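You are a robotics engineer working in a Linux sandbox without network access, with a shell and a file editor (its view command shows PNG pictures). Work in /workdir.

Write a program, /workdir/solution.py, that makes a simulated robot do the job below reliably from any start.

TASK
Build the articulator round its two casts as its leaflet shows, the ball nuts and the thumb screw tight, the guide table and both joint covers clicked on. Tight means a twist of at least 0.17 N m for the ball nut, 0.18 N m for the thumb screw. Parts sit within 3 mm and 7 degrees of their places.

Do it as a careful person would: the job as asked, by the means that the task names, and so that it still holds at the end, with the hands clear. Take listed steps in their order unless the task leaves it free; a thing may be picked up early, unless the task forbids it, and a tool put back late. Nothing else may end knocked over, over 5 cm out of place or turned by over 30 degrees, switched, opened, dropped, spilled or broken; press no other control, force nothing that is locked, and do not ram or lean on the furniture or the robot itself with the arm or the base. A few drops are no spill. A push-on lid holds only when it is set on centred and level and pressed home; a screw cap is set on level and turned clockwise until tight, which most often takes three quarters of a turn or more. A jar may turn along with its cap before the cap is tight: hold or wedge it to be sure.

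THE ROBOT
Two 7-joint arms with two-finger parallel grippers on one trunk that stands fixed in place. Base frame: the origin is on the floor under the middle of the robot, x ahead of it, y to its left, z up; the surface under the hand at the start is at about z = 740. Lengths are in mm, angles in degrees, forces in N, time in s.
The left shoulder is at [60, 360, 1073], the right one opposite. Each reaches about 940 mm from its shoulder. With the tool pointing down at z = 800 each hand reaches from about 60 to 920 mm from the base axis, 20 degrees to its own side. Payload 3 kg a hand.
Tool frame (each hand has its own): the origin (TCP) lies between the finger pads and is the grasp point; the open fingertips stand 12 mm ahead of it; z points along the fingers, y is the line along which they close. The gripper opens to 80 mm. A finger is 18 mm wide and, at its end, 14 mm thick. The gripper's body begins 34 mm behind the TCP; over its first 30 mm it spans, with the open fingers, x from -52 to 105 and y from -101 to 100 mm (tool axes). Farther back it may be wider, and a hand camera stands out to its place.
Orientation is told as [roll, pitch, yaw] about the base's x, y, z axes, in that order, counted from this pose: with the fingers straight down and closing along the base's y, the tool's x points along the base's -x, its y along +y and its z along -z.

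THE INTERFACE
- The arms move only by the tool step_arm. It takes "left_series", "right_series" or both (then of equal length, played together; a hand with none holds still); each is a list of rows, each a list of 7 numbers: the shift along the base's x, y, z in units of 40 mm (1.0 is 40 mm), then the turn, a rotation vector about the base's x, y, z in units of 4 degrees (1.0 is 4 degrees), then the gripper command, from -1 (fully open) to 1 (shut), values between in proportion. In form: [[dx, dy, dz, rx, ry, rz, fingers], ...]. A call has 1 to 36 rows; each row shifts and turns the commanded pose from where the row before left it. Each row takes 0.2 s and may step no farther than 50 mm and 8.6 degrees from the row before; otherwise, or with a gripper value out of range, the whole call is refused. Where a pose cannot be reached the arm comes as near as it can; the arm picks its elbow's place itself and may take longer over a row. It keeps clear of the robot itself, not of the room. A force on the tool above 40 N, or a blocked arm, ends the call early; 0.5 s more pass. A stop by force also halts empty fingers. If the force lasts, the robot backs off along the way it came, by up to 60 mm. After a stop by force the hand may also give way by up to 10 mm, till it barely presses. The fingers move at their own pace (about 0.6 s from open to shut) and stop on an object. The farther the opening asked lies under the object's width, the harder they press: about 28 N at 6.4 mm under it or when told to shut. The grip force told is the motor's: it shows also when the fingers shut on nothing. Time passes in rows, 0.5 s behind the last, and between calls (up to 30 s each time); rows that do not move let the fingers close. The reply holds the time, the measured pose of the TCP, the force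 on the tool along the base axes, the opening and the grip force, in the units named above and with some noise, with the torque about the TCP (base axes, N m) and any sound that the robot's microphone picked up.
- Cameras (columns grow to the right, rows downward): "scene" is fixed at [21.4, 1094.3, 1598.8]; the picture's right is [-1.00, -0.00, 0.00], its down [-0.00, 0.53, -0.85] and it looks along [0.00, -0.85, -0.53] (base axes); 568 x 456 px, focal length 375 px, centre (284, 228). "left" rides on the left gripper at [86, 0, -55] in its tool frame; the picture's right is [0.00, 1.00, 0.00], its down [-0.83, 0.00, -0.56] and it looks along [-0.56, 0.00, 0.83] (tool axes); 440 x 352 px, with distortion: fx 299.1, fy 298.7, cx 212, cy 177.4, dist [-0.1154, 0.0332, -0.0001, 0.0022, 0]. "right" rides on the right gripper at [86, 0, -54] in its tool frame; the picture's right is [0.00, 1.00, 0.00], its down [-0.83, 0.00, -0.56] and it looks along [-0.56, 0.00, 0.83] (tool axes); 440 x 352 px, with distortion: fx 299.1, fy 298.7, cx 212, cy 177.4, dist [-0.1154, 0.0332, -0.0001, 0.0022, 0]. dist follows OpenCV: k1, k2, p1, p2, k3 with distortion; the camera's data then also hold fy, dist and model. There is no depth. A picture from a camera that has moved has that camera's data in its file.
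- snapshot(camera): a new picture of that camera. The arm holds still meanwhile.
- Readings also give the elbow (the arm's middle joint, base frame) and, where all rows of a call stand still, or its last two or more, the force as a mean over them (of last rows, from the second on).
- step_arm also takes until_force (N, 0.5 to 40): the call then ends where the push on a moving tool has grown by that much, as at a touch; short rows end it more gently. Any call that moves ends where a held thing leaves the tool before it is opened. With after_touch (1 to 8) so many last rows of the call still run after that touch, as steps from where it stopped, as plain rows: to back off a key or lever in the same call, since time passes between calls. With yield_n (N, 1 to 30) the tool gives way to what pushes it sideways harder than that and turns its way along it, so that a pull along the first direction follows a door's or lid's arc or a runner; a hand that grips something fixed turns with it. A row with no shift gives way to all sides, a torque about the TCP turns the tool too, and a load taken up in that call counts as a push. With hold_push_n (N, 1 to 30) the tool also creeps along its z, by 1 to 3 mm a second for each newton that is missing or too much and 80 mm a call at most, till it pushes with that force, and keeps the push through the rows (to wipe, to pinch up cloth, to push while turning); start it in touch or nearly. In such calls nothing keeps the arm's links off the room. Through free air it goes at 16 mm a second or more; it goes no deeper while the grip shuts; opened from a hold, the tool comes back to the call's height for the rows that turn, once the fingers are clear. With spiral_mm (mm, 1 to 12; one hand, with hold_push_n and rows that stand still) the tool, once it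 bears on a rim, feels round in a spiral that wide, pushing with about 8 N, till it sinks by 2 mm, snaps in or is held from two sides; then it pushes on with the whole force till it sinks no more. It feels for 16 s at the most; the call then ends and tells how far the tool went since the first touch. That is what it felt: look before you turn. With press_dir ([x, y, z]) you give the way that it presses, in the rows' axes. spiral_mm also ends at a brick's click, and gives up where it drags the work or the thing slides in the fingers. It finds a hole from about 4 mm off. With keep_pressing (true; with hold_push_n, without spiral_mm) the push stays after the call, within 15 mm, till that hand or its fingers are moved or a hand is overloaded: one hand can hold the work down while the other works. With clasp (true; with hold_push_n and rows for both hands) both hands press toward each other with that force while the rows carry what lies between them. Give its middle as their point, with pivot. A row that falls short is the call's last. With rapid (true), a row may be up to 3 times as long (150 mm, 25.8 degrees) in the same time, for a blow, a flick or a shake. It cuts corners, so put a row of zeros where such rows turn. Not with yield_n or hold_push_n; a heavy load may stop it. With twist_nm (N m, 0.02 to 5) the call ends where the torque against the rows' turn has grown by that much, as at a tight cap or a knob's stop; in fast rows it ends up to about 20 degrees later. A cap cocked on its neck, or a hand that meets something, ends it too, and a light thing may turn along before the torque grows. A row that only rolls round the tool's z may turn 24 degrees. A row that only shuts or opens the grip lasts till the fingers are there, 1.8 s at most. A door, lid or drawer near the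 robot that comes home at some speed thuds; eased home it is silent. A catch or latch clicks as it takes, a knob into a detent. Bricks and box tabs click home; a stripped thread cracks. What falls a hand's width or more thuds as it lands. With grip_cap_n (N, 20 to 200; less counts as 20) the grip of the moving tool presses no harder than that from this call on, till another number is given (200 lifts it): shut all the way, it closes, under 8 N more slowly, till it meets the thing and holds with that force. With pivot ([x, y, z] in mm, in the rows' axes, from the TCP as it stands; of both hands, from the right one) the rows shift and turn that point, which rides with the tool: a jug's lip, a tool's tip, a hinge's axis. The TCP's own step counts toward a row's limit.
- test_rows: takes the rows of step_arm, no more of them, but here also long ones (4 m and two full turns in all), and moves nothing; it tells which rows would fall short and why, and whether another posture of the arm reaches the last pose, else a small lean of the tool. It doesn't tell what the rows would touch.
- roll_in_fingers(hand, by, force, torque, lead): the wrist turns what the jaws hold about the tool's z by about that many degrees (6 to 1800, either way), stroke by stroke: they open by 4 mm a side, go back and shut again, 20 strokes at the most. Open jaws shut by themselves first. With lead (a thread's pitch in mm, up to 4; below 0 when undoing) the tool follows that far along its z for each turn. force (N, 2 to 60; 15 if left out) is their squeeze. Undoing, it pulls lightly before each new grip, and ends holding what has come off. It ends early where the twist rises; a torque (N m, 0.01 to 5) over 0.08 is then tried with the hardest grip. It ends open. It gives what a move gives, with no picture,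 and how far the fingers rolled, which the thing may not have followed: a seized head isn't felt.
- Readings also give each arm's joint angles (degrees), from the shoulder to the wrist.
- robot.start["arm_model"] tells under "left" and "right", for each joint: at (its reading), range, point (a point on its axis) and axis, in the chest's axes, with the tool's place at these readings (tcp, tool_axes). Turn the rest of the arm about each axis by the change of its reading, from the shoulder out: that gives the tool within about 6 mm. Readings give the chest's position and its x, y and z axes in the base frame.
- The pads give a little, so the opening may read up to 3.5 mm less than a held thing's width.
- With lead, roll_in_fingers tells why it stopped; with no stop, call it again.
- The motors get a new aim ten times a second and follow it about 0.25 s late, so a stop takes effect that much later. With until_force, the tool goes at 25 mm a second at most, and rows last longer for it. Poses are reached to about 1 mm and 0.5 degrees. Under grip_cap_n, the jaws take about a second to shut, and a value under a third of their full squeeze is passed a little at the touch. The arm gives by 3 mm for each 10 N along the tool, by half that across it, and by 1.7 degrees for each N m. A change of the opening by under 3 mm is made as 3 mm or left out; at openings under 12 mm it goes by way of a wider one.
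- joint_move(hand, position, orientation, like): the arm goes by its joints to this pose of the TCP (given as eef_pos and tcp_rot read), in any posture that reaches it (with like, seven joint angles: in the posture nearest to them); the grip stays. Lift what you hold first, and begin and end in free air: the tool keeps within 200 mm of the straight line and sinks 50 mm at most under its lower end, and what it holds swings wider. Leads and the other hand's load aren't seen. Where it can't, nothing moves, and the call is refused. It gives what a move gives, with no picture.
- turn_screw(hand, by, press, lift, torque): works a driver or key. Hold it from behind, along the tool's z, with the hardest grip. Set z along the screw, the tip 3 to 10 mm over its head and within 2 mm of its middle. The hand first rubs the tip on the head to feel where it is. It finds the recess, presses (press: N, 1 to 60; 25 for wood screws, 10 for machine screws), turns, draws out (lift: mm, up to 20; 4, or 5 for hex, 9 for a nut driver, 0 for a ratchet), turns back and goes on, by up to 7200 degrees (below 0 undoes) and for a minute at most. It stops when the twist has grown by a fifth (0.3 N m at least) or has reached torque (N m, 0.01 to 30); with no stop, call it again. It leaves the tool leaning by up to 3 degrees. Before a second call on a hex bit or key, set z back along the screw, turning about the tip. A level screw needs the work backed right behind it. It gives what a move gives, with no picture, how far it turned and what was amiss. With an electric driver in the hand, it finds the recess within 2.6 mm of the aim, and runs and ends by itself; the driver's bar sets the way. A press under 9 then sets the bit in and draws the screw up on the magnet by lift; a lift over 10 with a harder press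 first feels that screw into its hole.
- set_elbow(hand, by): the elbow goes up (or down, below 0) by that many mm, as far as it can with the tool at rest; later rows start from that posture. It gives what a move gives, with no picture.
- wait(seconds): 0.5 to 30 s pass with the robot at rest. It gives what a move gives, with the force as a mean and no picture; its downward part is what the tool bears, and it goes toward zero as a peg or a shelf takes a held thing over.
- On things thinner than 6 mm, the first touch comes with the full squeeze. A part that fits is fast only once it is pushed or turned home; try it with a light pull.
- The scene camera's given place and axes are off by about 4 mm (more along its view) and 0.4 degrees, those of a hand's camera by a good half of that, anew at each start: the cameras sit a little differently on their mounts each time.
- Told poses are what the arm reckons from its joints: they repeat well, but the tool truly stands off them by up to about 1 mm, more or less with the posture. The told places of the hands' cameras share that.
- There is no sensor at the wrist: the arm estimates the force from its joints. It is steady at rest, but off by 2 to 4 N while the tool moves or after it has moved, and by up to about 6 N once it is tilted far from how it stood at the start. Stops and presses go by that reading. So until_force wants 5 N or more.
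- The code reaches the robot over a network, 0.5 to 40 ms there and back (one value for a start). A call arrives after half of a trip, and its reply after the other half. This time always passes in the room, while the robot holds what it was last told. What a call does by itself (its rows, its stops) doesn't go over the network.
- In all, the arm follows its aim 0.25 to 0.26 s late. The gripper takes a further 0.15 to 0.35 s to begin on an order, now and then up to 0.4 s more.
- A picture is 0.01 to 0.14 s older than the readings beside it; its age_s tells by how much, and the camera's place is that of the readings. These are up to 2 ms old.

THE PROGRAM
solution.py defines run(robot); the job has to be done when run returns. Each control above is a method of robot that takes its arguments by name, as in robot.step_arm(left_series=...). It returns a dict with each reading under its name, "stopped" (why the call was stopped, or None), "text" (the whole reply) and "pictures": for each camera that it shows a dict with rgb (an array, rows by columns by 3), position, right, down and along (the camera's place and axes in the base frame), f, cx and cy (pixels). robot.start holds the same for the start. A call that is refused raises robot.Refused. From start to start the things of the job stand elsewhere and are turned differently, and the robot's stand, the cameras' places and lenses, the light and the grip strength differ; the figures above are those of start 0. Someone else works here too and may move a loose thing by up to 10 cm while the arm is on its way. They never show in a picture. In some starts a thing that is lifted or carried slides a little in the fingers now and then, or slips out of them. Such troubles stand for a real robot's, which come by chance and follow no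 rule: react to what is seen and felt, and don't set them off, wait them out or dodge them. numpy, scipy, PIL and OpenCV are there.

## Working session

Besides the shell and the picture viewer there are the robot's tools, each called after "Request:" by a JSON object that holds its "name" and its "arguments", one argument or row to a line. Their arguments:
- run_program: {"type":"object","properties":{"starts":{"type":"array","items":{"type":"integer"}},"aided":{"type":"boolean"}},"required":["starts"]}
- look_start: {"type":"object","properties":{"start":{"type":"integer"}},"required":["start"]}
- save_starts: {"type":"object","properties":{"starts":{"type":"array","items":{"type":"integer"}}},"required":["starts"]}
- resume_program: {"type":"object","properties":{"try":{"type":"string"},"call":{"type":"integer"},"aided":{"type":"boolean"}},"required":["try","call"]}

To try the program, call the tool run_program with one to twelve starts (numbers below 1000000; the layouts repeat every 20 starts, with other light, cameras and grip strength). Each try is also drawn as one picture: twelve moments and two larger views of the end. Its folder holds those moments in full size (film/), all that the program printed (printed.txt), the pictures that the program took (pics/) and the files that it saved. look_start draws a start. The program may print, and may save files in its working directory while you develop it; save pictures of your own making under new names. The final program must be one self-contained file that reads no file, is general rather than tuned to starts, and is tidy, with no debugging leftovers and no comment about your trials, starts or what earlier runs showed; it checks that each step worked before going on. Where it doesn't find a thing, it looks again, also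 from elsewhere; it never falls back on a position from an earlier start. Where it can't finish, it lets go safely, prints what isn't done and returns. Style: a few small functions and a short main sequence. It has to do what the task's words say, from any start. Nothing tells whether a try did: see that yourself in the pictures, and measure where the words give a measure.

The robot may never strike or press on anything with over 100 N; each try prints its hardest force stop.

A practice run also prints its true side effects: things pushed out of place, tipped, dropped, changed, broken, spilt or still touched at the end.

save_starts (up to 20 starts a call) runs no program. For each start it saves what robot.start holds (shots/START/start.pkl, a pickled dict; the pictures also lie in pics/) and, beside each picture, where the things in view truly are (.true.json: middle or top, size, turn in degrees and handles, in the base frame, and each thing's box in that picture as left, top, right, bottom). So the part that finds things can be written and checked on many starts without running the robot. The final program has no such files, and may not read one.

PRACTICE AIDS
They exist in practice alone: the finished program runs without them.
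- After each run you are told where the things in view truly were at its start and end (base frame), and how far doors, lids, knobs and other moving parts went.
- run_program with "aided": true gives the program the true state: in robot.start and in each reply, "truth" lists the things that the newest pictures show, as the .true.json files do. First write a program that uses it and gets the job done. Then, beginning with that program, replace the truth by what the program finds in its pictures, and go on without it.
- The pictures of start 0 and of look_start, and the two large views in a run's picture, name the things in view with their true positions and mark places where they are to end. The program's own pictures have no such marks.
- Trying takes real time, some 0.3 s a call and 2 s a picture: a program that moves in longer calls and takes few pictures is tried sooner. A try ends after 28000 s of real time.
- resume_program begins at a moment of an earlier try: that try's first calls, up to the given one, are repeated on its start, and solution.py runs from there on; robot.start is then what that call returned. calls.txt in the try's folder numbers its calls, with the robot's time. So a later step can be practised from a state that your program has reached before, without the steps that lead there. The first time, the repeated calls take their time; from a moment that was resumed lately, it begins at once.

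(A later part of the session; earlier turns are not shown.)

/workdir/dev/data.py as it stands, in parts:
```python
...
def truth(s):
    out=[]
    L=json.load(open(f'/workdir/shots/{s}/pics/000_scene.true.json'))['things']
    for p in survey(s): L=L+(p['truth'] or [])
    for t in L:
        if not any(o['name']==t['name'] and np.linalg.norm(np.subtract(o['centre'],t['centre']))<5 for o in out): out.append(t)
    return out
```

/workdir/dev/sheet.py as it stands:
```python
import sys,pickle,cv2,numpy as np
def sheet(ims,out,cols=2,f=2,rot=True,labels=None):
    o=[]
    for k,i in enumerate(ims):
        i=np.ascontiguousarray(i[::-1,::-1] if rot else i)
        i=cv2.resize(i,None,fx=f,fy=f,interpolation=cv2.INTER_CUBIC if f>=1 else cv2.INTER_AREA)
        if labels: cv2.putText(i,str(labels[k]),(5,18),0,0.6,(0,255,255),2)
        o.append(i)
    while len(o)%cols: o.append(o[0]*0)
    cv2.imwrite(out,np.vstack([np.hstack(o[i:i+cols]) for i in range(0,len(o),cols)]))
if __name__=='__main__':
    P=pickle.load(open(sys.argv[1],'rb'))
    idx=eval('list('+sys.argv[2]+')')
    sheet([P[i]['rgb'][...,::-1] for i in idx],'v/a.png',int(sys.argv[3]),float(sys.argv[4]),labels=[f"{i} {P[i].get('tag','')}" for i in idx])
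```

```bash
cd /workdir && cat src/40_arm.py
```

```text
# ---------------------------------------------------------------- the arms

DOWN = frame(np.diag([-1.0, 1.0, -1.0]))
WIDE = 80.0
FINGERTIP = 12.0


class Setback(Exception):
    """A step did not go as planned."""


def finger_shape(opening):
    shape = Shape()
    for side in (-1, 1):
        shape.box((-10, 10), (side * (opening / 2 - 0.5), side * (opening / 2 + 15)), (-8, 11.5))
        shape.solid([(x, side * (opening / 2 + y), z) for x in (-12, 12) for y, z in ((6, -6), (17, -5), (14, -37), (28, -37))])
    return shape


def pad_edges():
    """The dark finger pads' outline as the hand's camera sees it, with the gripper wide open."""
    shape = Shape(1)
    for side in ((1, 1, 1), (1, -1, 1)):
        for line in ([(8.7, 48.5, 9.88), (8.7, 41.2, 9.7)], [(8.7, 49.46, 8.5), (8.7, 49.51, -2.8)],
                     [(7, 49.4, -4.36), (-7, 48.43, -5.35)], [(-8.7, 47.5, -5.45), (-8.7, 41.3, -5.26)]):
            shape.edge(np.array(line) * side)
    return shape


def lean_of(pose):
    """The rotation vector that takes a tool from pointing straight down to its direction."""
    axis = np.cross(-UP, pose[:3, 2])
    return unit(axis) * np.arctan2(norm(axis), -pose[2, 2])


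def heading_of(pose):
    return yaw_of(moved(pose, np.r_[0, 0, 0, -lean_of(pose)]) @ DOWN)


def tool_pose(origin, heading, lean=(0, 0, 0)):
    return moved(turn('z', heading) @ DOWN, np.r_[origin, lean])


class Arm:
    def __init__(self, robot, side):
        self.robot, self.side, self.sign = robot, side, 1 if side == 'left' else -1
        self.reply, self.opening = robot.start, WIDE
        self.aim, self.readings = self.pose, 3
        self.shoulder = np.add(robot.start['chest position'], robot.start['arm_model'][side]['point'][0])
        data = robot.start['pictures'][side]
        axes = Rotation.from_matrix(np.c_[data['right'], data['down'], data['along']]).as_matrix()
        self.mount = inv(self.pose) @ frame(axes, data['position'])

    def reading(self, name):
        return np.array(self.reply[f'{self.side}_{name}'])

    @property
    def pose(self):
        axes = Rotation.from_euler('xyz', self.reading('tcp_rot'), degrees=True).as_matrix()
        return frame(axes, self.reading('eef_pos')) @ DOWN

    def look(self):
        data = self.robot.snapshot(camera=self.side)['pictures'][self.side]
        return Picture(data, self.pose, self.mount, finger_shape(self.reading('grip_width')))

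    def calibrate(self, picture):
        """Finds how the camera sits on its mount from where it sees the open finger pads."""
        pads = pad_edges()
        steps = np.array(list(itertools.product(np.arange(-7, 7.1, 0.5), np.arange(-7, 7.1, 0.5), range(-14, 15))))
        points = carry(picture.tool, pads.edges[::2, :3]) + (steps @ picture.pose[:3, :3].T)[:, None]
        slope = norm(np.stack(np.gradient(cv2.GaussianBlur(picture.shades[..., 0], (0, 0), 1)), -1))
        best = np.sqrt(sample(slope, picture.project(points)[0]).clip(0)).sum(1).argmax()
        seen = moved(picture.tool, np.r_[picture.pose[:3, :3] @ steps[best], 0, 0, 0])
        seen = fit(pads, seen, [picture], (9, 9, 9, 0.01, 0.01, 1), axes=picture.pose[:3, :3])
        self.mount = inv(seen) @ picture.pose
        return support(pads, seen, [picture])

    def heading(self, pose):
        """The tool's heading, counted through the turns that the wrist allows."""
        out = pose[:3, 3] - 207 * pose[:3, 2] - self.shoulder
        middle = np.degrees(np.arctan2(out[1], out[0])) - 45 * self.sign
        return middle + wrap(heading_of(pose) - middle)

    def line(self, start, end, stride=45.0):
        """The poses from start to end, a row apart and slowing down at both ends."""
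        first, last = (np.r_[pose[:3, 3], self.heading(pose), lean_of(pose)] for pose in (start, end))
        change = last - first
        rows = max(norm(change[:3]) / stride, (abs(change[3]) + np.degrees(norm(change[4:]))) / 8.3)
        pace = np.r_[0.4, np.ones(int(rows)), 0.45, 0.15]
        states = first + np.outer(np.cumsum(pace) / pace.sum(), change)
        return [tool_pose(state[:3], state[3], state[4:]) for state in states]

    def follow(self, poses, **options):
        """Moves through the poses, one a row. Returns why it stopped early, or None."""
        for first in range(0, len(poses), 36):
            chunk = poses[first:first + 36]
            steps = [step_between(a, b) for a, b in zip([self.aim] + chunk, chunk)]
            rows = [np.r_[step[:3] / 40, np.degrees(step[3:]) / 4, 1 - 2 * self.opening / WIDE].tolist() for step in steps]
            self.reply = self.robot.step_arm(**{f'{self.side}_series': rows}, **options)
            self.aim = chunk[-1]
            stopped = self.reply['stopped'] or 'out of reach' in self.reply['text'] and 'a place was out of reach'
            if stopped or 'hold_push_n' in options:
                self.reckon(afresh=True)
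                if stopped and 'asked' not in stopped:
                    raise Setback(stopped)
                return stopped

    def reckon(self, afresh=False):
        """The commanded pose isn't told, so it is estimated as a running mean of the readings."""
        self.readings = 1 if afresh else min(self.readings + 1, 5)
        self.aim = moved(self.aim, step_between(self.aim, self.pose) / self.readings)

    def move(self, *goals, stride=45.0, **options):
        legs = [self.line(start, end, stride) for start, end in zip((self.aim, *goals), goals)]
        stopped = self.follow(sum(legs, []), **options)
        if not options:
            self.reckon()
        return stopped

    def set_fingers(self, opening, force=200):
        self.opening = float(np.clip(opening, 0, WIDE))
        self.follow([self.aim], grip_cap_n=force)
        return self.reading('grip_width')
```

```bash
cd /workdir && cat dev/sv.py dev/t_find.py dev/expbase.py dev/exp13.py dev/exp9.py dev/logv.py
```

```text
"""Loads the sources and the recorded surveys."""
import sys,glob,pickle,time;sys.path.insert(0,'/workdir/dev')
for _f in sorted(glob.glob('/workdir/src/*.py')): exec(compile(open(_f).read(),_f,'exec'))
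import data
from sheet import sheet
np.set_printoptions(suppress=True,linewidth=200,precision=2)
NEW=[40,41,43,44,45,47,50,52,53,54,58,59]
def load(s):
    if s<20:
        C=pickle.load(open('/workdir/dev/calall.pkl','rb')); P=[p for p in data.survey(s) if p['tag']=='survey']
        L=[dict(data=p,tool=frame(p['pose'][1],p['pose'][0]),mount=C[s,p['hand']][1],tag='survey '+p['hand']) for p in P]
    else: L=pickle.load(open(f'/workdir/runs/029_start{s}/log.pkl','rb'))
    out=[]
    for h in ('left','right'):
        M=[l for l in L if l['tag']=='survey '+h]; a=Arm.__new__(Arm); l=M[2]
        a.calibrate(Picture(l['data'],l['tool'],l['mount'],None))
        out+=[Picture(l['data'],l['tool'],a.mount,finger_shape(80)) for l in M]
    return out
def truth(s): return data.truth(s%20)
def fmt(P): return f'{P[:3,3].round(1)} yaw {yaw_of(P):.0f} tilt {tilt_of(P):.0f}'
def bgr(p): return np.clip(p.rgb[...,::-1]*140,0,255).astype(np.uint8)
DY={'lower articulator frame':7.5,'upper articulator frame':6.5}
def tpose(t): return shift(t['centre'][0],t['centre'][1],t['foot_top_z'][0])@turn('z',t['yaw'])@shift(0,DY.get(t['name'],0),0)
from t_guess import *
ims=[]
for s in map(int,sys.argv[1:]):
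    P=load(s); t0=time.time(); O=Overview(P,(200,-768),(1000,768)); T=truth(s)
    known=[(LEAFLET.shape,p) for p in O.leaflets()]; print(time.time()-t0); out=[]
    for n in ['pillar rack']+list(K)[:-1]+['ball nut','joint cover','articulator pillar']:
        k=K[n]; c,Q=O.find(k,known); known.append((k.shape,Q)); m=carry(Q,k.shape.middle)
        t=min([t for t in T if t['name']==n],key=lambda t:norm(m-t['centre']),default=None)
        e=(norm(m-t['centre']),abs(wrap(yaw_of(Q)-t['yaw'],k.period)) if k.period else 0,abs(tilt_of(Q)-t['tilt'])) if t else (0,0,0)
        out.append(f'{c:.2f}'+(f'[{k.name} {e[0]:.0f}mm {e[1]:.0f} {e[2]:.0f}]' if max(e)>3 else ''))
    print(s,*out,f'{time.time()-t0:.0f}s'); C=O.clutter(known); pickle.dump(([p for _,p in known],C),open(f'/tmp/world{s}.pkl','wb'))
    im=np.clip(O.level(750)[1][...,::-1]*140,0,255).astype(np.uint8)
    for X,col in [(C,None)]+[(carry(p,sh.edges[:,:3]),(0,255,0)) for sh,p in known]:
        ij=((X[:,:2]-(200,-768))/2).round().astype(int); ok=(ij>=0).all(1)&(ij<im.shape[:2]).all(1)
        im[ij[ok,0],ij[ok,1]]=col or np.c_[255-(X[ok,2]-740)*7,0*X[ok,2],(X[ok,2]-740)*7]
    ims.append(im)
sheet(ims,'/workdir/v/a.png',2,1.2)

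import pickle,time
LOG=[]
class Spy:
    def __init__(s,r):
        s.r=r; s.start=r.start; s.Refused=r.Refused; s.n=0; s.truth=None
        for h in ('left','right'):
            if h not in s.start['pictures']: s.start['pictures'][h]=s.snapshot(camera=h)['pictures'][h]
    def __getattr__(s,n):
        def f(**k):
            s.n+=1; r=getattr(s.r,n)(**k)
            if n=='snapshot': s.pic=r['pictures'][k['camera']]; s.truth=r.get('truth')
            else:
                extra=[l for l in r['text'].split('\n') if not l.startswith(('time','left_','right_','chest','right joints','left joints'))]
                if extra: print('   #',s.n,n,[e.replace('the force on the tool changed by as much as was asked; the commanded pose now lies on the row\'s line, as far along as the tool got','touch') for e in extra])
            return r
        return f
def look(a,tag):
    p=a.look(); LOG.append(dict(data=a.robot.pic,tool=a.pose,mount=a.mount,w=float(a.reading('grip_width')),tag=tag,truth=a.robot.truth)); pickle.dump(LOG,open('log.pkl','wb')); return p
def say(a,tag,ref=None):
    ref=a.aim if ref is None else ref
    print(f'  [{a.robot.n}]',tag,a.reply['time'],'d',(a.pose[:3,3]-ref[:3,3]).round(1),'F',a.reading('ft_force'),'T',a.reading('torque'),'w',a.reading('grip_width'),a.reading('gripper_force'))
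def tpose(t,dy=0): return shift(t['centre'][0],t['centre'][1],t['foot_top_z'][0])@turn('z',t['yaw'])@shift(0,dy,0)
def at_z(p,z): q=p.copy();q[2,3]=z;return q
def travel(a,goal,z=880):
    z=max(z,goal[2,3]); L=[at_z(a.aim,z)] if a.aim[2,3]<z-1 else []
    L.append(at_z(goal,z))
    if z>goal[2,3]+1: L.append(goal)
    a.move(*L)
def best(a,L): return min(L,key=lambda p:abs(a.heading(p)+20*a.sign))
def fmt(P): return f'{P[:3,3].round(2)} yaw {yaw_of(P):.1f} tilt {tilt_of(P):.1f}'
def pick(a,name,shape,P,grips,w,force=20,rnd=False,z=880,back=65):
    print('PICK',name); a.opening=min(80,w+20)
    if rnd: P=shift(*P[:3,3])
    g=min(grips,key=lambda g:abs(a.heading(P@g)+30*a.sign))
    travel(a,P@g@shift(z=-back),z); p=look(a,'pre '+name)
    P=fit(shape,P,[p],(30,30,.01,.01,.01,.01 if rnd else 30)); print('  seen',fmt(P),support(shape,P,[p]))
    a.move(P@g,stride=25); say(a,'at grip'); look(a,'at '+name)
    t=min([t for t in a.robot.truth if t['name']==name],key=lambda t:norm(t['centre']-P[:3,3]),default=None)
    if t is None or norm((t['centre']-P[:3,3])[:2])>12:
        a.move(shift(z=170)@a.aim); look(a,'lost'); t=min([t for t in a.robot.truth if t['name']==name],key=lambda t:norm(t['centre']-P[:3,3]))
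        return pick(a,name,shape,tpose(t,6.5*('upper art' in name)),grips,w,force,rnd,z,back)
    a.set_fingers(0,force); say(a,'closed')
    p=look(a,'closed '+name); Q=fit(shape,P,[p],(30,30,.01,.01,.01,.01 if rnd else 30)); print('  closed',fmt(Q),support(shape,Q,[p]),'in hand',fmt(g@inv(a.pose)@Q))
    return inv(a.pose)@Q,g
def place(a,name,shape,H,seats,depth,z=900,hover=12,force=8,over=4):
    goal=best(a,[S@inv(H) for S in seats]); goal=tool_pose(goal[:3,3],heading_of(goal)); 
    travel(a,shift(z=depth+hover)@goal,z); say(a,'hover'); p=look(a,'hover '+name)
    Q=fit(shape,a.pose@H,[p],(3,3,3,3,3,3),axes=a.pose[:3,:3]); print('  held',fmt(inv(a.pose@H)@Q),support(shape,Q,[p]))
    a.move(shift(z=depth+3)@goal,stride=4); say(a,'near')
    a.move(shift(z=-over)@goal,stride=2 if depth<30 else 5,until_force=force); say(a,'down',goal)
    return goal
def release(a,name,w,F,by=10):
    a.set_fingers(w+by); say(a,'open'); a.move(shift(z=60)@a.aim,stride=25); look(a,'after '+name)
    for t in a.robot.truth:
        q=carry(inv(F),t['centre'])
        if abs(q[0])<60 and abs(q[1])<80 and t['name']==name: print('     ',t['name'],q.round(1),np.array(t['foot_top_z'])-740,t['yaw'],t['tilt'],{k:v for k,v in t.items() if k not in('name','centre','size','yaw','tilt','foot_top_z','box')})
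def G(z,x=0,y=0,yaws=(90,-90)): return [shift(x,y,z)@turn('z',w)@DOWN for w in yaws]
def setup(robot):
    np.set_printoptions(suppress=True,linewidth=200)
    robot=Spy(robot); R,L=Arm(robot,'right'),Arm(robot,'left')
    for a,y in ((L,520),(R,-300)):
        a.opening=80; travel(a,tool_pose((400,y,1000),0)); p=look(a,'cal'); p.fingers=None; m=a.mount; print('cal',a.calibrate(p),step_between(np.eye(4),inv(m)@a.mount).round(3))
    return robot,R,L

def find_frame(R,T):
    F=tpose(T['lower articulator frame'][0],7.5); LF=lower_frame_shape(); P=[]
    for h in (-50,50):
        travel(R,tool_pose(F[:3,3]+(0,0,190),h)); P.append(look(R,'frame'))
    F=fit(LF,F,P); print('frame',fmt(F),support(LF,F,P)); return F
def truths(robot):
    T={}
    for c in ('scene','left','right'):
        for t in robot.snapshot(camera=c)['truth']:
            if not any(norm(np.subtract(t['centre'],u['centre']))<3 for u in T.get(t['name'],[])): T.setdefault(t['name'],[]).append(t)
    return T
FLIP=turn('x',180)
def handover(robot,A,B,T):
    t=T['thumb screw'][0]; sh=screw_shape(); P=shift(t['centre'][0],t['centre'][1],776)@FLIP
    out=P[:3,3]-A.shoulder; h=np.degrees(np.arctan2(out[1],out[0]))
    g=tool_pose(P[:3,3]-UP*4,0); A.opening=26
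    travel(A,g@shift(z=-65),960); p=look(A,'pre'); P=fit(sh,P,[p],(30,30,.01,.01,.01,.01)); print(fmt(P),support(sh,P,[p]))
    A.move(tool_pose(P[:3,3]-UP*4,0),stride=25); look(A,'at'); A.set_fingers(0); say(A,'closed'); p=look(A,'closed'); P=fit(sh,P,[p],(30,30,.01,.01,.01,.01)); print(fmt(P),support(sh,P,[p]))
    H=inv(A.pose)@P; print('H',fmt(H))
    A.move(at_z(A.aim,960)); M=np.array([430,0,960.])
    A.move(tool_pose(M+(0,A.sign*200,0),0),tool_pose(M+(0,A.sign*15,0),0,(-A.sign*np.pi/2,0,0))); say(A,'present'); print(A.reading('joint angles'),A.reading('elbow'))
    S=A.pose@H; lean=(-B.sign*np.pi/2,0,0); hb=90*B.sign; B.opening=48
    B.move(tool_pose(M+(0,B.sign*250,0),0),tool_pose(carry(S,(0,0,33)),hb,lean)@shift(z=-50)); say(B,'face'); print(B.reading('joint angles'),B.reading('elbow'))
    p=look(B,'face'); look(A,'face A'); Q=fit(sh,S,[p],(3,3,3,1,1,1),others=[(finger_shape(6),A.pose)]); print('seen by B',fmt(inv(S)@Q),support(sh,Q,[p]))
    B.move(tool_pose(carry(S,(0,0,33)),hb,lean),stride=10); say(B,'at head'); p=look(B,'at head'); look(A,'at head A'); say(A,'A')
    Q=fit(sh,S,[p],(3,3,3,1,1,1),others=[(finger_shape(6),A.pose)]); print('seen by B',fmt(inv(S)@Q),support(sh,Q,[p]))
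    B.set_fingers(0); say(B,'shut'); look(B,'shut'); A.set_fingers(24); say(A,'open'); A.move(A.aim@shift(z=-80),stride=20); p=look(B,'got')
    H=inv(B.pose)@S; Q=fit(sh,S,[p],(3,3,3,5,5,5)); print('H',fmt(H),'seen',fmt(inv(B.pose)@Q),support(sh,Q,[p]))
    A.move(tool_pose((400,A.sign*520,1000),0)); B.move(tool_pose(M+(0,B.sign*100,0),0)); p=look(B,'down')
    Q=fit(sh,B.pose@H,[p],(3,3,3,5,5,5)); print('seen',fmt(inv(B.pose)@Q),support(sh,Q,[p]),B.pose[:3,3],[t for t in robot.truth if t['name']=='thumb screw'])
    return H
def st(a,tag,name='thumb screw'):
    look(a,tag); T=a.robot.truth; t=[t for t in T if t['name']==name and norm(t['centre']-a.pose[:3,3])<40]; f={t['name'][:9]:(t['yaw'],t['foot_top_z'][0]) for t in T if 'lower art' in t['name'] or 'upper' in t['name']}
    print(f'[{a.robot.n}]',tag,f'{a.reply["time"]} hd {a.heading(a.pose):.0f} z {a.pose[2,3]} w {a.reading("grip_width")} {t and (t[0]["yaw"],t[0]["foot_top_z"][0],t[0]["tilt"])}',*f.values(),'Fz',a.reading('ft_force')[2],'T',a.reading('torque')[2])
    return [t['yaw'] for t in T if 'lower art' in t['name'] or 'upper mounting' in t['name']]
def run(robot):
    np.set_printoptions(suppress=True,linewidth=200)
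    robot=Spy(robot); R=Arm(robot,'right'); R.move(at_z(R.aim,1000)); robot.start.update(R.reply); robot.start['pictures']={}
    robot,R,L=setup(robot.r); T=truths(robot)
    F=shift(599.5,-34.6,740)@turn('z',-118.1)
    travel(R,tool_pose((400,-400,1000),0))
    H=handover(robot,L,R,T); H=shift(z=H[2,3])@DOWN; a=R
    out=F[:3,3]-a.shoulder; mid=np.degrees(np.arctan2(out[1],out[0]))-45*a.sign; hi,lo=mid+135,mid-135
    goal=place(R,'screw',screw_shape(),H,[shift(*F[:2,3],740+102)@turn('z',hi)],12,z=980,over=6)
    f0=st(a,'start'); P=a.pose[:3,3].copy(); done=0
    def roll(by,step=23):
        n=int(np.ceil(abs(by)/step)); return [a.aim@turn('z',by*k/n) for k in range(1,n+1)]
    def level(d): a.follow([tool_pose(P-UP*(done/360+d),a.heading(a.aim))])
    for k in range(40):
        by=min(a.heading(a.aim)-lo,max(1950-done,60)); h=a.heading(a.pose)
        level(5); s=a.follow(roll(by,23 if by>60 else 8),twist_nm=.25); done+=h-a.heading(a.pose); f=st(a,f'{done:.0f} {bool(s)}')
        if s or a.reading('torque')[2]>.25:
            level(5); Ts=[]
            while len(Ts)<12:
                a.follow(roll(5)); done+=5; Ts.append(float(a.reading('torque')[2]))
                if len(Ts)>=3 and not .12<np.mean(Ts[-3:])<.3: break
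            st(a,f'fine {Ts}')
            if np.mean(Ts[-3:])>.2: break
        if a.heading(a.aim)-lo<10:
            level(0); a.set_fingers(38); a.follow(roll(a.heading(a.aim)-hi)); a.set_fingers(0)
            if k==2: a.follow(roll(-6)); st(a,'back')
    level(0); release(R,'thumb screw',28,F)
    for t in sum(truths(robot).values(),[]):
        if norm((t['centre']-F[:3,3])[:2])<15: print(t['name'],t['yaw'],t['foot_top_z'])
FLIP=turn('x',180)
def handover(robot,A,B,T):
    t=T['thumb screw'][0]; sh=screw_shape(); P=shift(t['centre'][0],t['centre'][1],776)@FLIP
    out=P[:3,3]-A.shoulder; h=np.degrees(np.arctan2(out[1],out[0]))
    g=tool_pose(P[:3,3]-UP*4,0); A.opening=26
    travel(A,g@shift(z=-65),960); p=look(A,'pre'); P=fit(sh,P,[p],(30,30,.01,.01,.01,.01)); print(fmt(P),support(sh,P,[p]))
    A.move(tool_pose(P[:3,3]-UP*4,0),stride=25); look(A,'at'); A.set_fingers(0); say(A,'closed'); p=look(A,'closed'); P=fit(sh,P,[p],(30,30,.01,.01,.01,.01)); print(fmt(P),support(sh,P,[p]))
    H=inv(A.pose)@P; print('H',fmt(H))
    A.move(at_z(A.aim,960)); M=np.array([430,0,960.])
    A.move(tool_pose(M+(0,A.sign*200,0),0),tool_pose(M+(0,A.sign*15,0),0,(-A.sign*np.pi/2,0,0))); say(A,'present'); print(A.reading('joint angles'),A.reading('elbow'))
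    S=A.pose@H; lean=(-B.sign*np.pi/2,0,0); hb=90*B.sign; B.opening=48
    B.move(tool_pose(M+(0,B.sign*250,0),0),tool_pose(carry(S,(0,0,33)),hb,lean)@shift(z=-50)); say(B,'face'); print(B.reading('joint angles'),B.reading('elbow'))
    p=look(B,'face'); look(A,'face A'); Q=fit(sh,S,[p],(3,3,3,1,1,1),others=[(finger_shape(6),A.pose)]); print('seen by B',fmt(inv(S)@Q),support(sh,Q,[p]))
    B.move(tool_pose(carry(S,(0,0,33)),hb,lean),stride=10); say(B,'at head'); p=look(B,'at head'); look(A,'at head A'); say(A,'A')
    Q=fit(sh,S,[p],(3,3,3,1,1,1),others=[(finger_shape(6),A.pose)]); print('seen by B',fmt(inv(S)@Q),support(sh,Q,[p]))
    B.set_fingers(0); say(B,'shut'); look(B,'shut'); A.set_fingers(24); say(A,'open'); A.move(A.aim@shift(z=-80),stride=20); p=look(B,'got')
    H=inv(B.pose)@S; Q=fit(sh,S,[p],(3,3,3,5,5,5)); print('H',fmt(H),'seen',fmt(inv(B.pose)@Q),support(sh,Q,[p]))
    A.move(tool_pose((400,A.sign*520,1000),0)); B.move(tool_pose(M+(0,B.sign*100,0),0)); p=look(B,'down')
    Q=fit(sh,B.pose@H,[p],(3,3,3,5,5,5)); print('seen',fmt(inv(B.pose)@Q),support(sh,Q,[p]),B.pose[:3,3],[t for t in robot.truth if t['name']=='thumb screw'])
    return H
def run(robot):
    robot,R,L=setup(robot); T=truths(robot)
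    A,B=(L,R) if T['thumb screw'][0]['centre'][1]>0 else (R,L)
    H=handover(robot,A,B,T)
import sys,pickle;sys.path.insert(0,'/workdir/dev')
from sheet import sheet
L=pickle.load(open(sys.argv[1]+'/log.pkl','rb'))
idx=[i for i,l in enumerate(L) if any(k in l['tag'] for k in sys.argv[2].split(','))]
sheet([L[i]['data']['rgb'][...,::-1] for i in idx],'v/a.png',int(sys.argv[3]),float(sys.argv[4]),labels=[f"{i} {L[i]['tag']}" for i in idx])
```

```bash
cd /workdir && cat dev/exp14.py dev/exp10.py dev/exp4.py dev/t_guess.py dev/data.py; ls runs | tail -40
```

```text
def run(robot):
    np.set_printoptions(suppress=True,linewidth=200)
    robot=Spy(robot); R,L=Arm(robot,'right'),Arm(robot,'left')
    park=lambda a:tool_pose((400,520*a.sign,1000),0)
    for a in (L,R): a.move(park(a))
    for a,ys in ((L,(290,150,10)),(R,(-440,-280,-130))):
        for x,z,h,lean in ((424,970,0,24),(670,980,0,14),(758,975,180,-20)):
            for y in ys: a.move(tool_pose((x,y,z),h,(0,np.radians(lean),0))); look(a,'survey '+a.side)
            ys=ys[::-1]
        a.move(park(a)); look(a,'park '+a.side)
FLIP=turn('x',180)
def handover(robot,A,B,T):
    t=T['thumb screw'][0]; sh=screw_shape(); P=shift(t['centre'][0],t['centre'][1],776)@FLIP
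    out=P[:3,3]-A.shoulder; h=np.degrees(np.arctan2(out[1],out[0]))
    g=tool_pose(P[:3,3]-UP*4,0); A.opening=26
    travel(A,g@shift(z=-65),960); p=look(A,'pre'); P=fit(sh,P,[p],(30,30,.01,.01,.01,.01)); print(fmt(P),support(sh,P,[p]))
    A.move(tool_pose(P[:3,3]-UP*4,0),stride=25); look(A,'at'); A.set_fingers(0); say(A,'closed'); p=look(A,'closed'); P=fit(sh,P,[p],(30,30,.01,.01,.01,.01)); print(fmt(P),support(sh,P,[p]))
    H=inv(A.pose)@P; print('H',fmt(H))
    A.move(at_z(A.aim,960)); M=np.array([430,0,960.])
    A.move(tool_pose(M+(0,A.sign*200,0),0),tool_pose(M+(0,A.sign*15,0),0,(-A.sign*np.pi/2,0,0))); say(A,'present'); print(A.reading('joint angles'),A.reading('elbow'))
    S=A.pose@H; lean=(-B.sign*np.pi/2,0,0); hb=90*B.sign; B.opening=48
    B.move(tool_pose(M+(0,B.sign*250,0),0),tool_pose(carry(S,(0,0,33)),hb,lean)@shift(z=-50)); say(B,'face'); print(B.reading('joint angles'),B.reading('elbow'))
    p=look(B,'face'); look(A,'face A'); Q=fit(sh,S,[p],(3,3,3,1,1,1),others=[(finger_shape(6),A.pose)]); print('seen by B',fmt(inv(S)@Q),support(sh,Q,[p]))
    B.move(tool_pose(carry(S,(0,0,33)),hb,lean),stride=10); say(B,'at head'); p=look(B,'at head'); look(A,'at head A'); say(A,'A')
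    Q=fit(sh,S,[p],(3,3,3,1,1,1),others=[(finger_shape(6),A.pose)]); print('seen by B',fmt(inv(S)@Q),support(sh,Q,[p]))
    B.set_fingers(0); say(B,'shut'); look(B,'shut'); A.set_fingers(24); say(A,'open'); A.move(A.aim@shift(z=-80),stride=20); p=look(B,'got')
    H=inv(B.pose)@S; Q=fit(sh,S,[p],(3,3,3,5,5,5)); print('H',fmt(H),'seen',fmt(inv(B.pose)@Q),support(sh,Q,[p]))
    A.move(tool_pose((400,A.sign*520,1000),0)); B.move(tool_pose(M+(0,B.sign*100,0),0)); p=look(B,'down')
    Q=fit(sh,B.pose@H,[p],(3,3,3,5,5,5)); print('seen',fmt(inv(B.pose)@Q),support(sh,Q,[p]),B.pose[:3,3],[t for t in robot.truth if t['name']=='thumb screw'])
    return H
def st(a,tag,name='thumb screw'):
    look(a,tag); T=a.robot.truth; t=[t for t in T if t['name']==name and norm(t['centre']-a.pose[:3,3])<40]; f={t['name'][:9]:(t['yaw'],t['foot_top_z'][0]) for t in T if 'lower art' in t['name'] or 'upper' in t['name']}
    print(f'[{a.robot.n}]',tag,f'{a.reply["time"]} hd {a.heading(a.pose):.0f} z {a.pose[2,3]} w {a.reading("grip_width")} {t and (t[0]["yaw"],t[0]["foot_top_z"][0],t[0]["tilt"])}',*f.values(),'Fz',a.reading('ft_force')[2],'T',a.reading('torque')[2])
    return [t['yaw'] for t in T if 'lower art' in t['name'] or 'upper mounting' in t['name']]
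def run(robot):
    np.set_printoptions(suppress=True,linewidth=200)
    robot=Spy(robot); R=Arm(robot,'right'); R.move(at_z(R.aim,1000)); robot.start.update(R.reply); robot.start['pictures']={}
    robot,R,L=setup(robot.r); T=truths(robot)
    U=tpose(T['upper articulator frame'][0],6.5); U[2,3]=844.4; P=[]
    for h in (-50,50):
        travel(R,tool_pose(U[:3,3]+(0,0,110),h)); P.append(look(R,'frame'))
    U=fit(upper_frame_shape(),U,P,FREE); print('upper',fmt(U),support(upper_frame_shape(),U,P)); F=at_z(levelled(U),740)
    travel(R,tool_pose((400,-400,1000),0))
    H=handover(robot,L,R,T); H=shift(z=H[2,3])@DOWN; a=R
    out=F[:3,3]-a.shoulder; mid=np.degrees(np.arctan2(out[1],out[0]))-45*a.sign
    front=yaw_of(F)-90; print('front',front,'mid',mid)
    h0=mid+wrap(front+180-mid); hi,lo=h0+45,h0-45
    goal=place(R,'screw',screw_shape(),H,[shift(*F[:2,3],740+102)@turn('z',hi)],12,z=980,over=6)
    f0=st(a,'start'); P=a.pose[:3,3].copy(); done=0
    def roll(by,step=23):
        n=int(np.ceil(abs(by)/step)); return [a.aim@turn('z',by*k/n) for k in range(1,n+1)]
    for k in range(40):
        s=a.follow([a.aim@shift(z=1.5)]); s=a.follow(roll(90,15),twist_nm=.22); done+=90; f=st(a,f'{done} {bool(s)}')
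        if s or abs(wrap(np.subtract(f,f0))).max()>8: break
        a.set_fingers(38); a.follow([tool_pose(P-UP*done/360,a.heading(a.aim))]); a.follow(roll(a.heading(a.aim)-hi)); a.set_fingers(0)
    release(R,'thumb screw',28,F)
    for k,x in enumerate((55,-55)):
        P=tpose(T['joint cover'][k]); H,g=pick(R,'joint cover',cover_shape(),P,G(14,yaws=(0,)),24,200,1,z=960)
        goal=place(R,'cover',cover_shape(),H,[shift(*carry(F,(x,60,114.4)))@turn('z',h0)],3,z=960); st(a,'cover','joint cover')
        for push in (10,20,30):
            a.follow([a.aim]*6,hold_push_n=push); snap='heard' in a.reply['text']; st(a,f'push {push}','joint cover')
            if snap: break
        a.follow([shift(z=.3*push)@a.aim]); a.reckon(True); say(a,'unloaded'); release(R,'joint cover',24,F)
def run(robot):
    robot,R,L=setup(robot); T=truths(robot); F=find_frame(R,T)
    S=lambda x,y,z,ys=(0,):[F@shift(x,y,z)@turn('z',w) for w in ys]
    allw=range(0,360,15); R0=R
    for name,k,shape,gr,w,seats,depth,rnd in [
      ('wax bite record',0,wax_shape(),[shift(22.5,4,13)@turn('z',k-14)@DOWN for k in (90,-90)],16,S(0,-.8,57),5,0),
      ('mounted upper cast',0,upper_cast_shape(),G(36),56,S(0,0,62),5,0),
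      ('upper mounting plate',0,upper_plate_shape(),G(13.5),58,S(0,0,95,(0,180)),6,0),
      ('articulator pillar',0,pillar_shape(),G(64,yaws=(0,)),18,S(55,60,17,allw),85,1),
      ('articulator pillar',1,pillar_shape(),G(64,yaws=(60,)),18,S(-55,60,17,allw),85,1),
      ('articulator crossbar',0,crossbar_shape(),G(13.5,x=20,yaws=(0,180)),18,S(0,60,83,(0,180)),19,0),
      ('ball nut',1,nut_shape(),G(13.5,yaws=(0,)),25,S(55,60,93,allw),9,1)]:
        P=tpose(sorted(T[name],key=lambda t:-t['centre'][1])[k]); R=R0 if norm((P[:3,3]-R0.shoulder)[:2])<730 else L
        if R is L: travel(R0,tool_pose((400,-500,950),0))
        H,g=pick(R,name,shape,P,gr,w,20 if 'wax' in name else 200,rnd,z=920)
        goal=place(R,name,shape,H,seats,depth,z=950)
        if 'nut' in name: break
        release(R,name,w,F)
        if R is L: travel(L,tool_pose((400,500,950),0))
    print(F[:3,3])
from sv import *
K={'lower articulator frame':LOWER_FRAME,'upper articulator frame':UPPER_FRAME,'articulator crossbar':CROSSBAR,'lower mounting plate':LOWER_PLATE,'upper mounting plate':UPPER_PLATE,'mounted lower cast':LOWER_CAST,'mounted upper cast':UPPER_CAST,'wax bite record':WAX,'ball nut':NUT,'joint cover':COVER,'incisal guide table':GUIDE,'articulator pillar':PILLAR,'incisal pin':PIN,'thumb screw':SCREW,'pillar rack':RACK}
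if __name__=='__main__':
  for s in map(int,sys.argv[1:]):
    P=load(s); O=Overview(P,(200,-640),(960,480)); T=truth(s)
    for n,k in K.items():
        t0=time.time(); G=O.guesses(k,resting(k.shape,k.tilts[0],k.floors[0]),5); t1=time.time(); out=[]
        for sc,g in G:
            V=best_views(P,carry(g,k.shape.middle)); Q=fit(k.shape,g,V,LEVEL); c=carry(Q,k.shape.middle)
            ok=any(norm(c-t['centre'])<4 and (not k.period or abs(wrap(yaw_of(Q)-t['yaw'],k.period))<5) for t in T if t['name']==n)
            out.append(f"{'*' if ok else ' '}{sc:.2f} s{support(k.shape,Q,V):.2f} c{colour_share(k,Q,V):.2f}")
        print(s,f'{k.name:12}',' |'.join(out),f'{t1-t0:.1f}s {time.time()-t1:.1f}s')
import pickle,json,numpy as np,glob
def survey(s): return pickle.load(open(f'/workdir/runs/00{8 if s<10 else 9}_start{s}/pics.pkl','rb'))
def truth(s):
    out=[]
    L=json.load(open(f'/workdir/shots/{s}/pics/000_scene.true.json'))['things']
    for p in survey(s): L=L+(p['truth'] or [])
    for t in L:
        if not any(o['name']==t['name'] and np.linalg.norm(np.subtract(o['centre'],t['centre']))<5 for o in out): out.append(t)
    return out
009_start15
009_start16
009_start17
009_start18
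009_start19
010_start2
011_start4
012_start4
013_start4
014_start4
015_start10
015_start24
015_start30
015_start4
016_start4
017_start4
018_start4
019_start4
020_start4
021_start4
022_start4
023_start4
024_start17
024_start4
025_start4
026_start4
027_start4
028_start4
029_start40
029_start41
029_start43
029_start44
029_start45
029_start47
029_start50
029_start52
029_start53
029_start54
029_start58
029_start59
```

```bash
cd /workdir && ls runs/025_start4 runs/025_start4/film | head -40; python3 dev/logv.py runs/025_start4 "frame,hover,after" 3 1.0; python3 - <<'E'
import sys;sys.path.insert(0,'dev')
import data
for t in data.truth(0): print(t['name'],t['centre'],t['size'],t['yaw'],t['tilt'],t['foot_top_z'])
E
```

```text
runs/025_start4:
calls.txt
film
film.png
log.pkl
pics
printed.txt
solution.py

runs/025_start4/film:
00_227s.png
01_255s.png
02_270s.png
03_301s.png
04_335s.png
05_373s.png
06_393s.png
07_440s.png
08_486s.png
09_544s.png
10_573s.png
11_603s.png
lower articulator frame [580.0, -136.0, 791.0] [138.0, 165.0, 102.0] -94.0 0 [740.0, 842.0]
articulator pillar [725.0, -296.0, 799.0] [18.0, 18.0, 66.0] -88.0 0 [766.0, 832.0]
articulator pillar [727.0, -345.0, 799.0] [18.0, 18.0, 66.0] -88.0 0 [766.0, 832.0]
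articulator crossbar [670.0, 45.0, 745.0] [134.0, 22.0, 10.0] -90.0 0 [740.0, 750.0]
lower mounting plate [435.0, -67.0, 747.0] [58.0, 58.0, 14.0] -177.0 0 [740.0, 754.0]
mounted lower cast [638.0, -301.0, 757.0] [67.0, 59.0, 34.0] -43.0 0 [740.0, 774.0]
wax bite record [806.0, -395.0, 744.0] [70.0, 54.0, 9.0] 76.0 0 [740.0, 749.0]
mounted upper cast [580.0, -400.0, 759.0] [67.0, 59.0, 38.0] -100.0 0 [740.0, 778.0]
upper mounting plate [531.0, -266.0, 745.0] [58.0, 58.0, 9.0] -64.0 0 [740.0, 749.0]
upper articulator frame [552.0, 65.0, 745.0] [138.0, 161.0, 10.0] -98.0 0 [740.0, 750.0]
incisal pin [727.0, -394.0, 804.0] [15.0, 15.0, 120.0] -88.0 1 [744.0, 864.0]
ball nut [330.0, 67.0, 752.0] [25.0, 25.0, 24.0] -117.0 0 [740.0, 764.0]
ball nut [440.0, -232.0, 752.0] [25.0, 25.0, 24.0] 10.0 0 [740.0, 764.0]
incisal guide table [732.0, 74.0, 749.0] [30.0, 30.0, 19.0] 179.0 0 [740.0, 759.0]
thumb screw [638.0, -19.0, 750.0] [28.0, 28.0, 36.0] -21.0 64 [724.0, 775.0]
joint cover [365.0, -50.0, 747.0] [25.0, 25.0, 14.0] 88.0 0 [740.0, 754.0]
joint cover [425.0, 70.0, 747.0] [25.0, 25.0, 14.0] 86.0 0 [740.0, 754.0]
```

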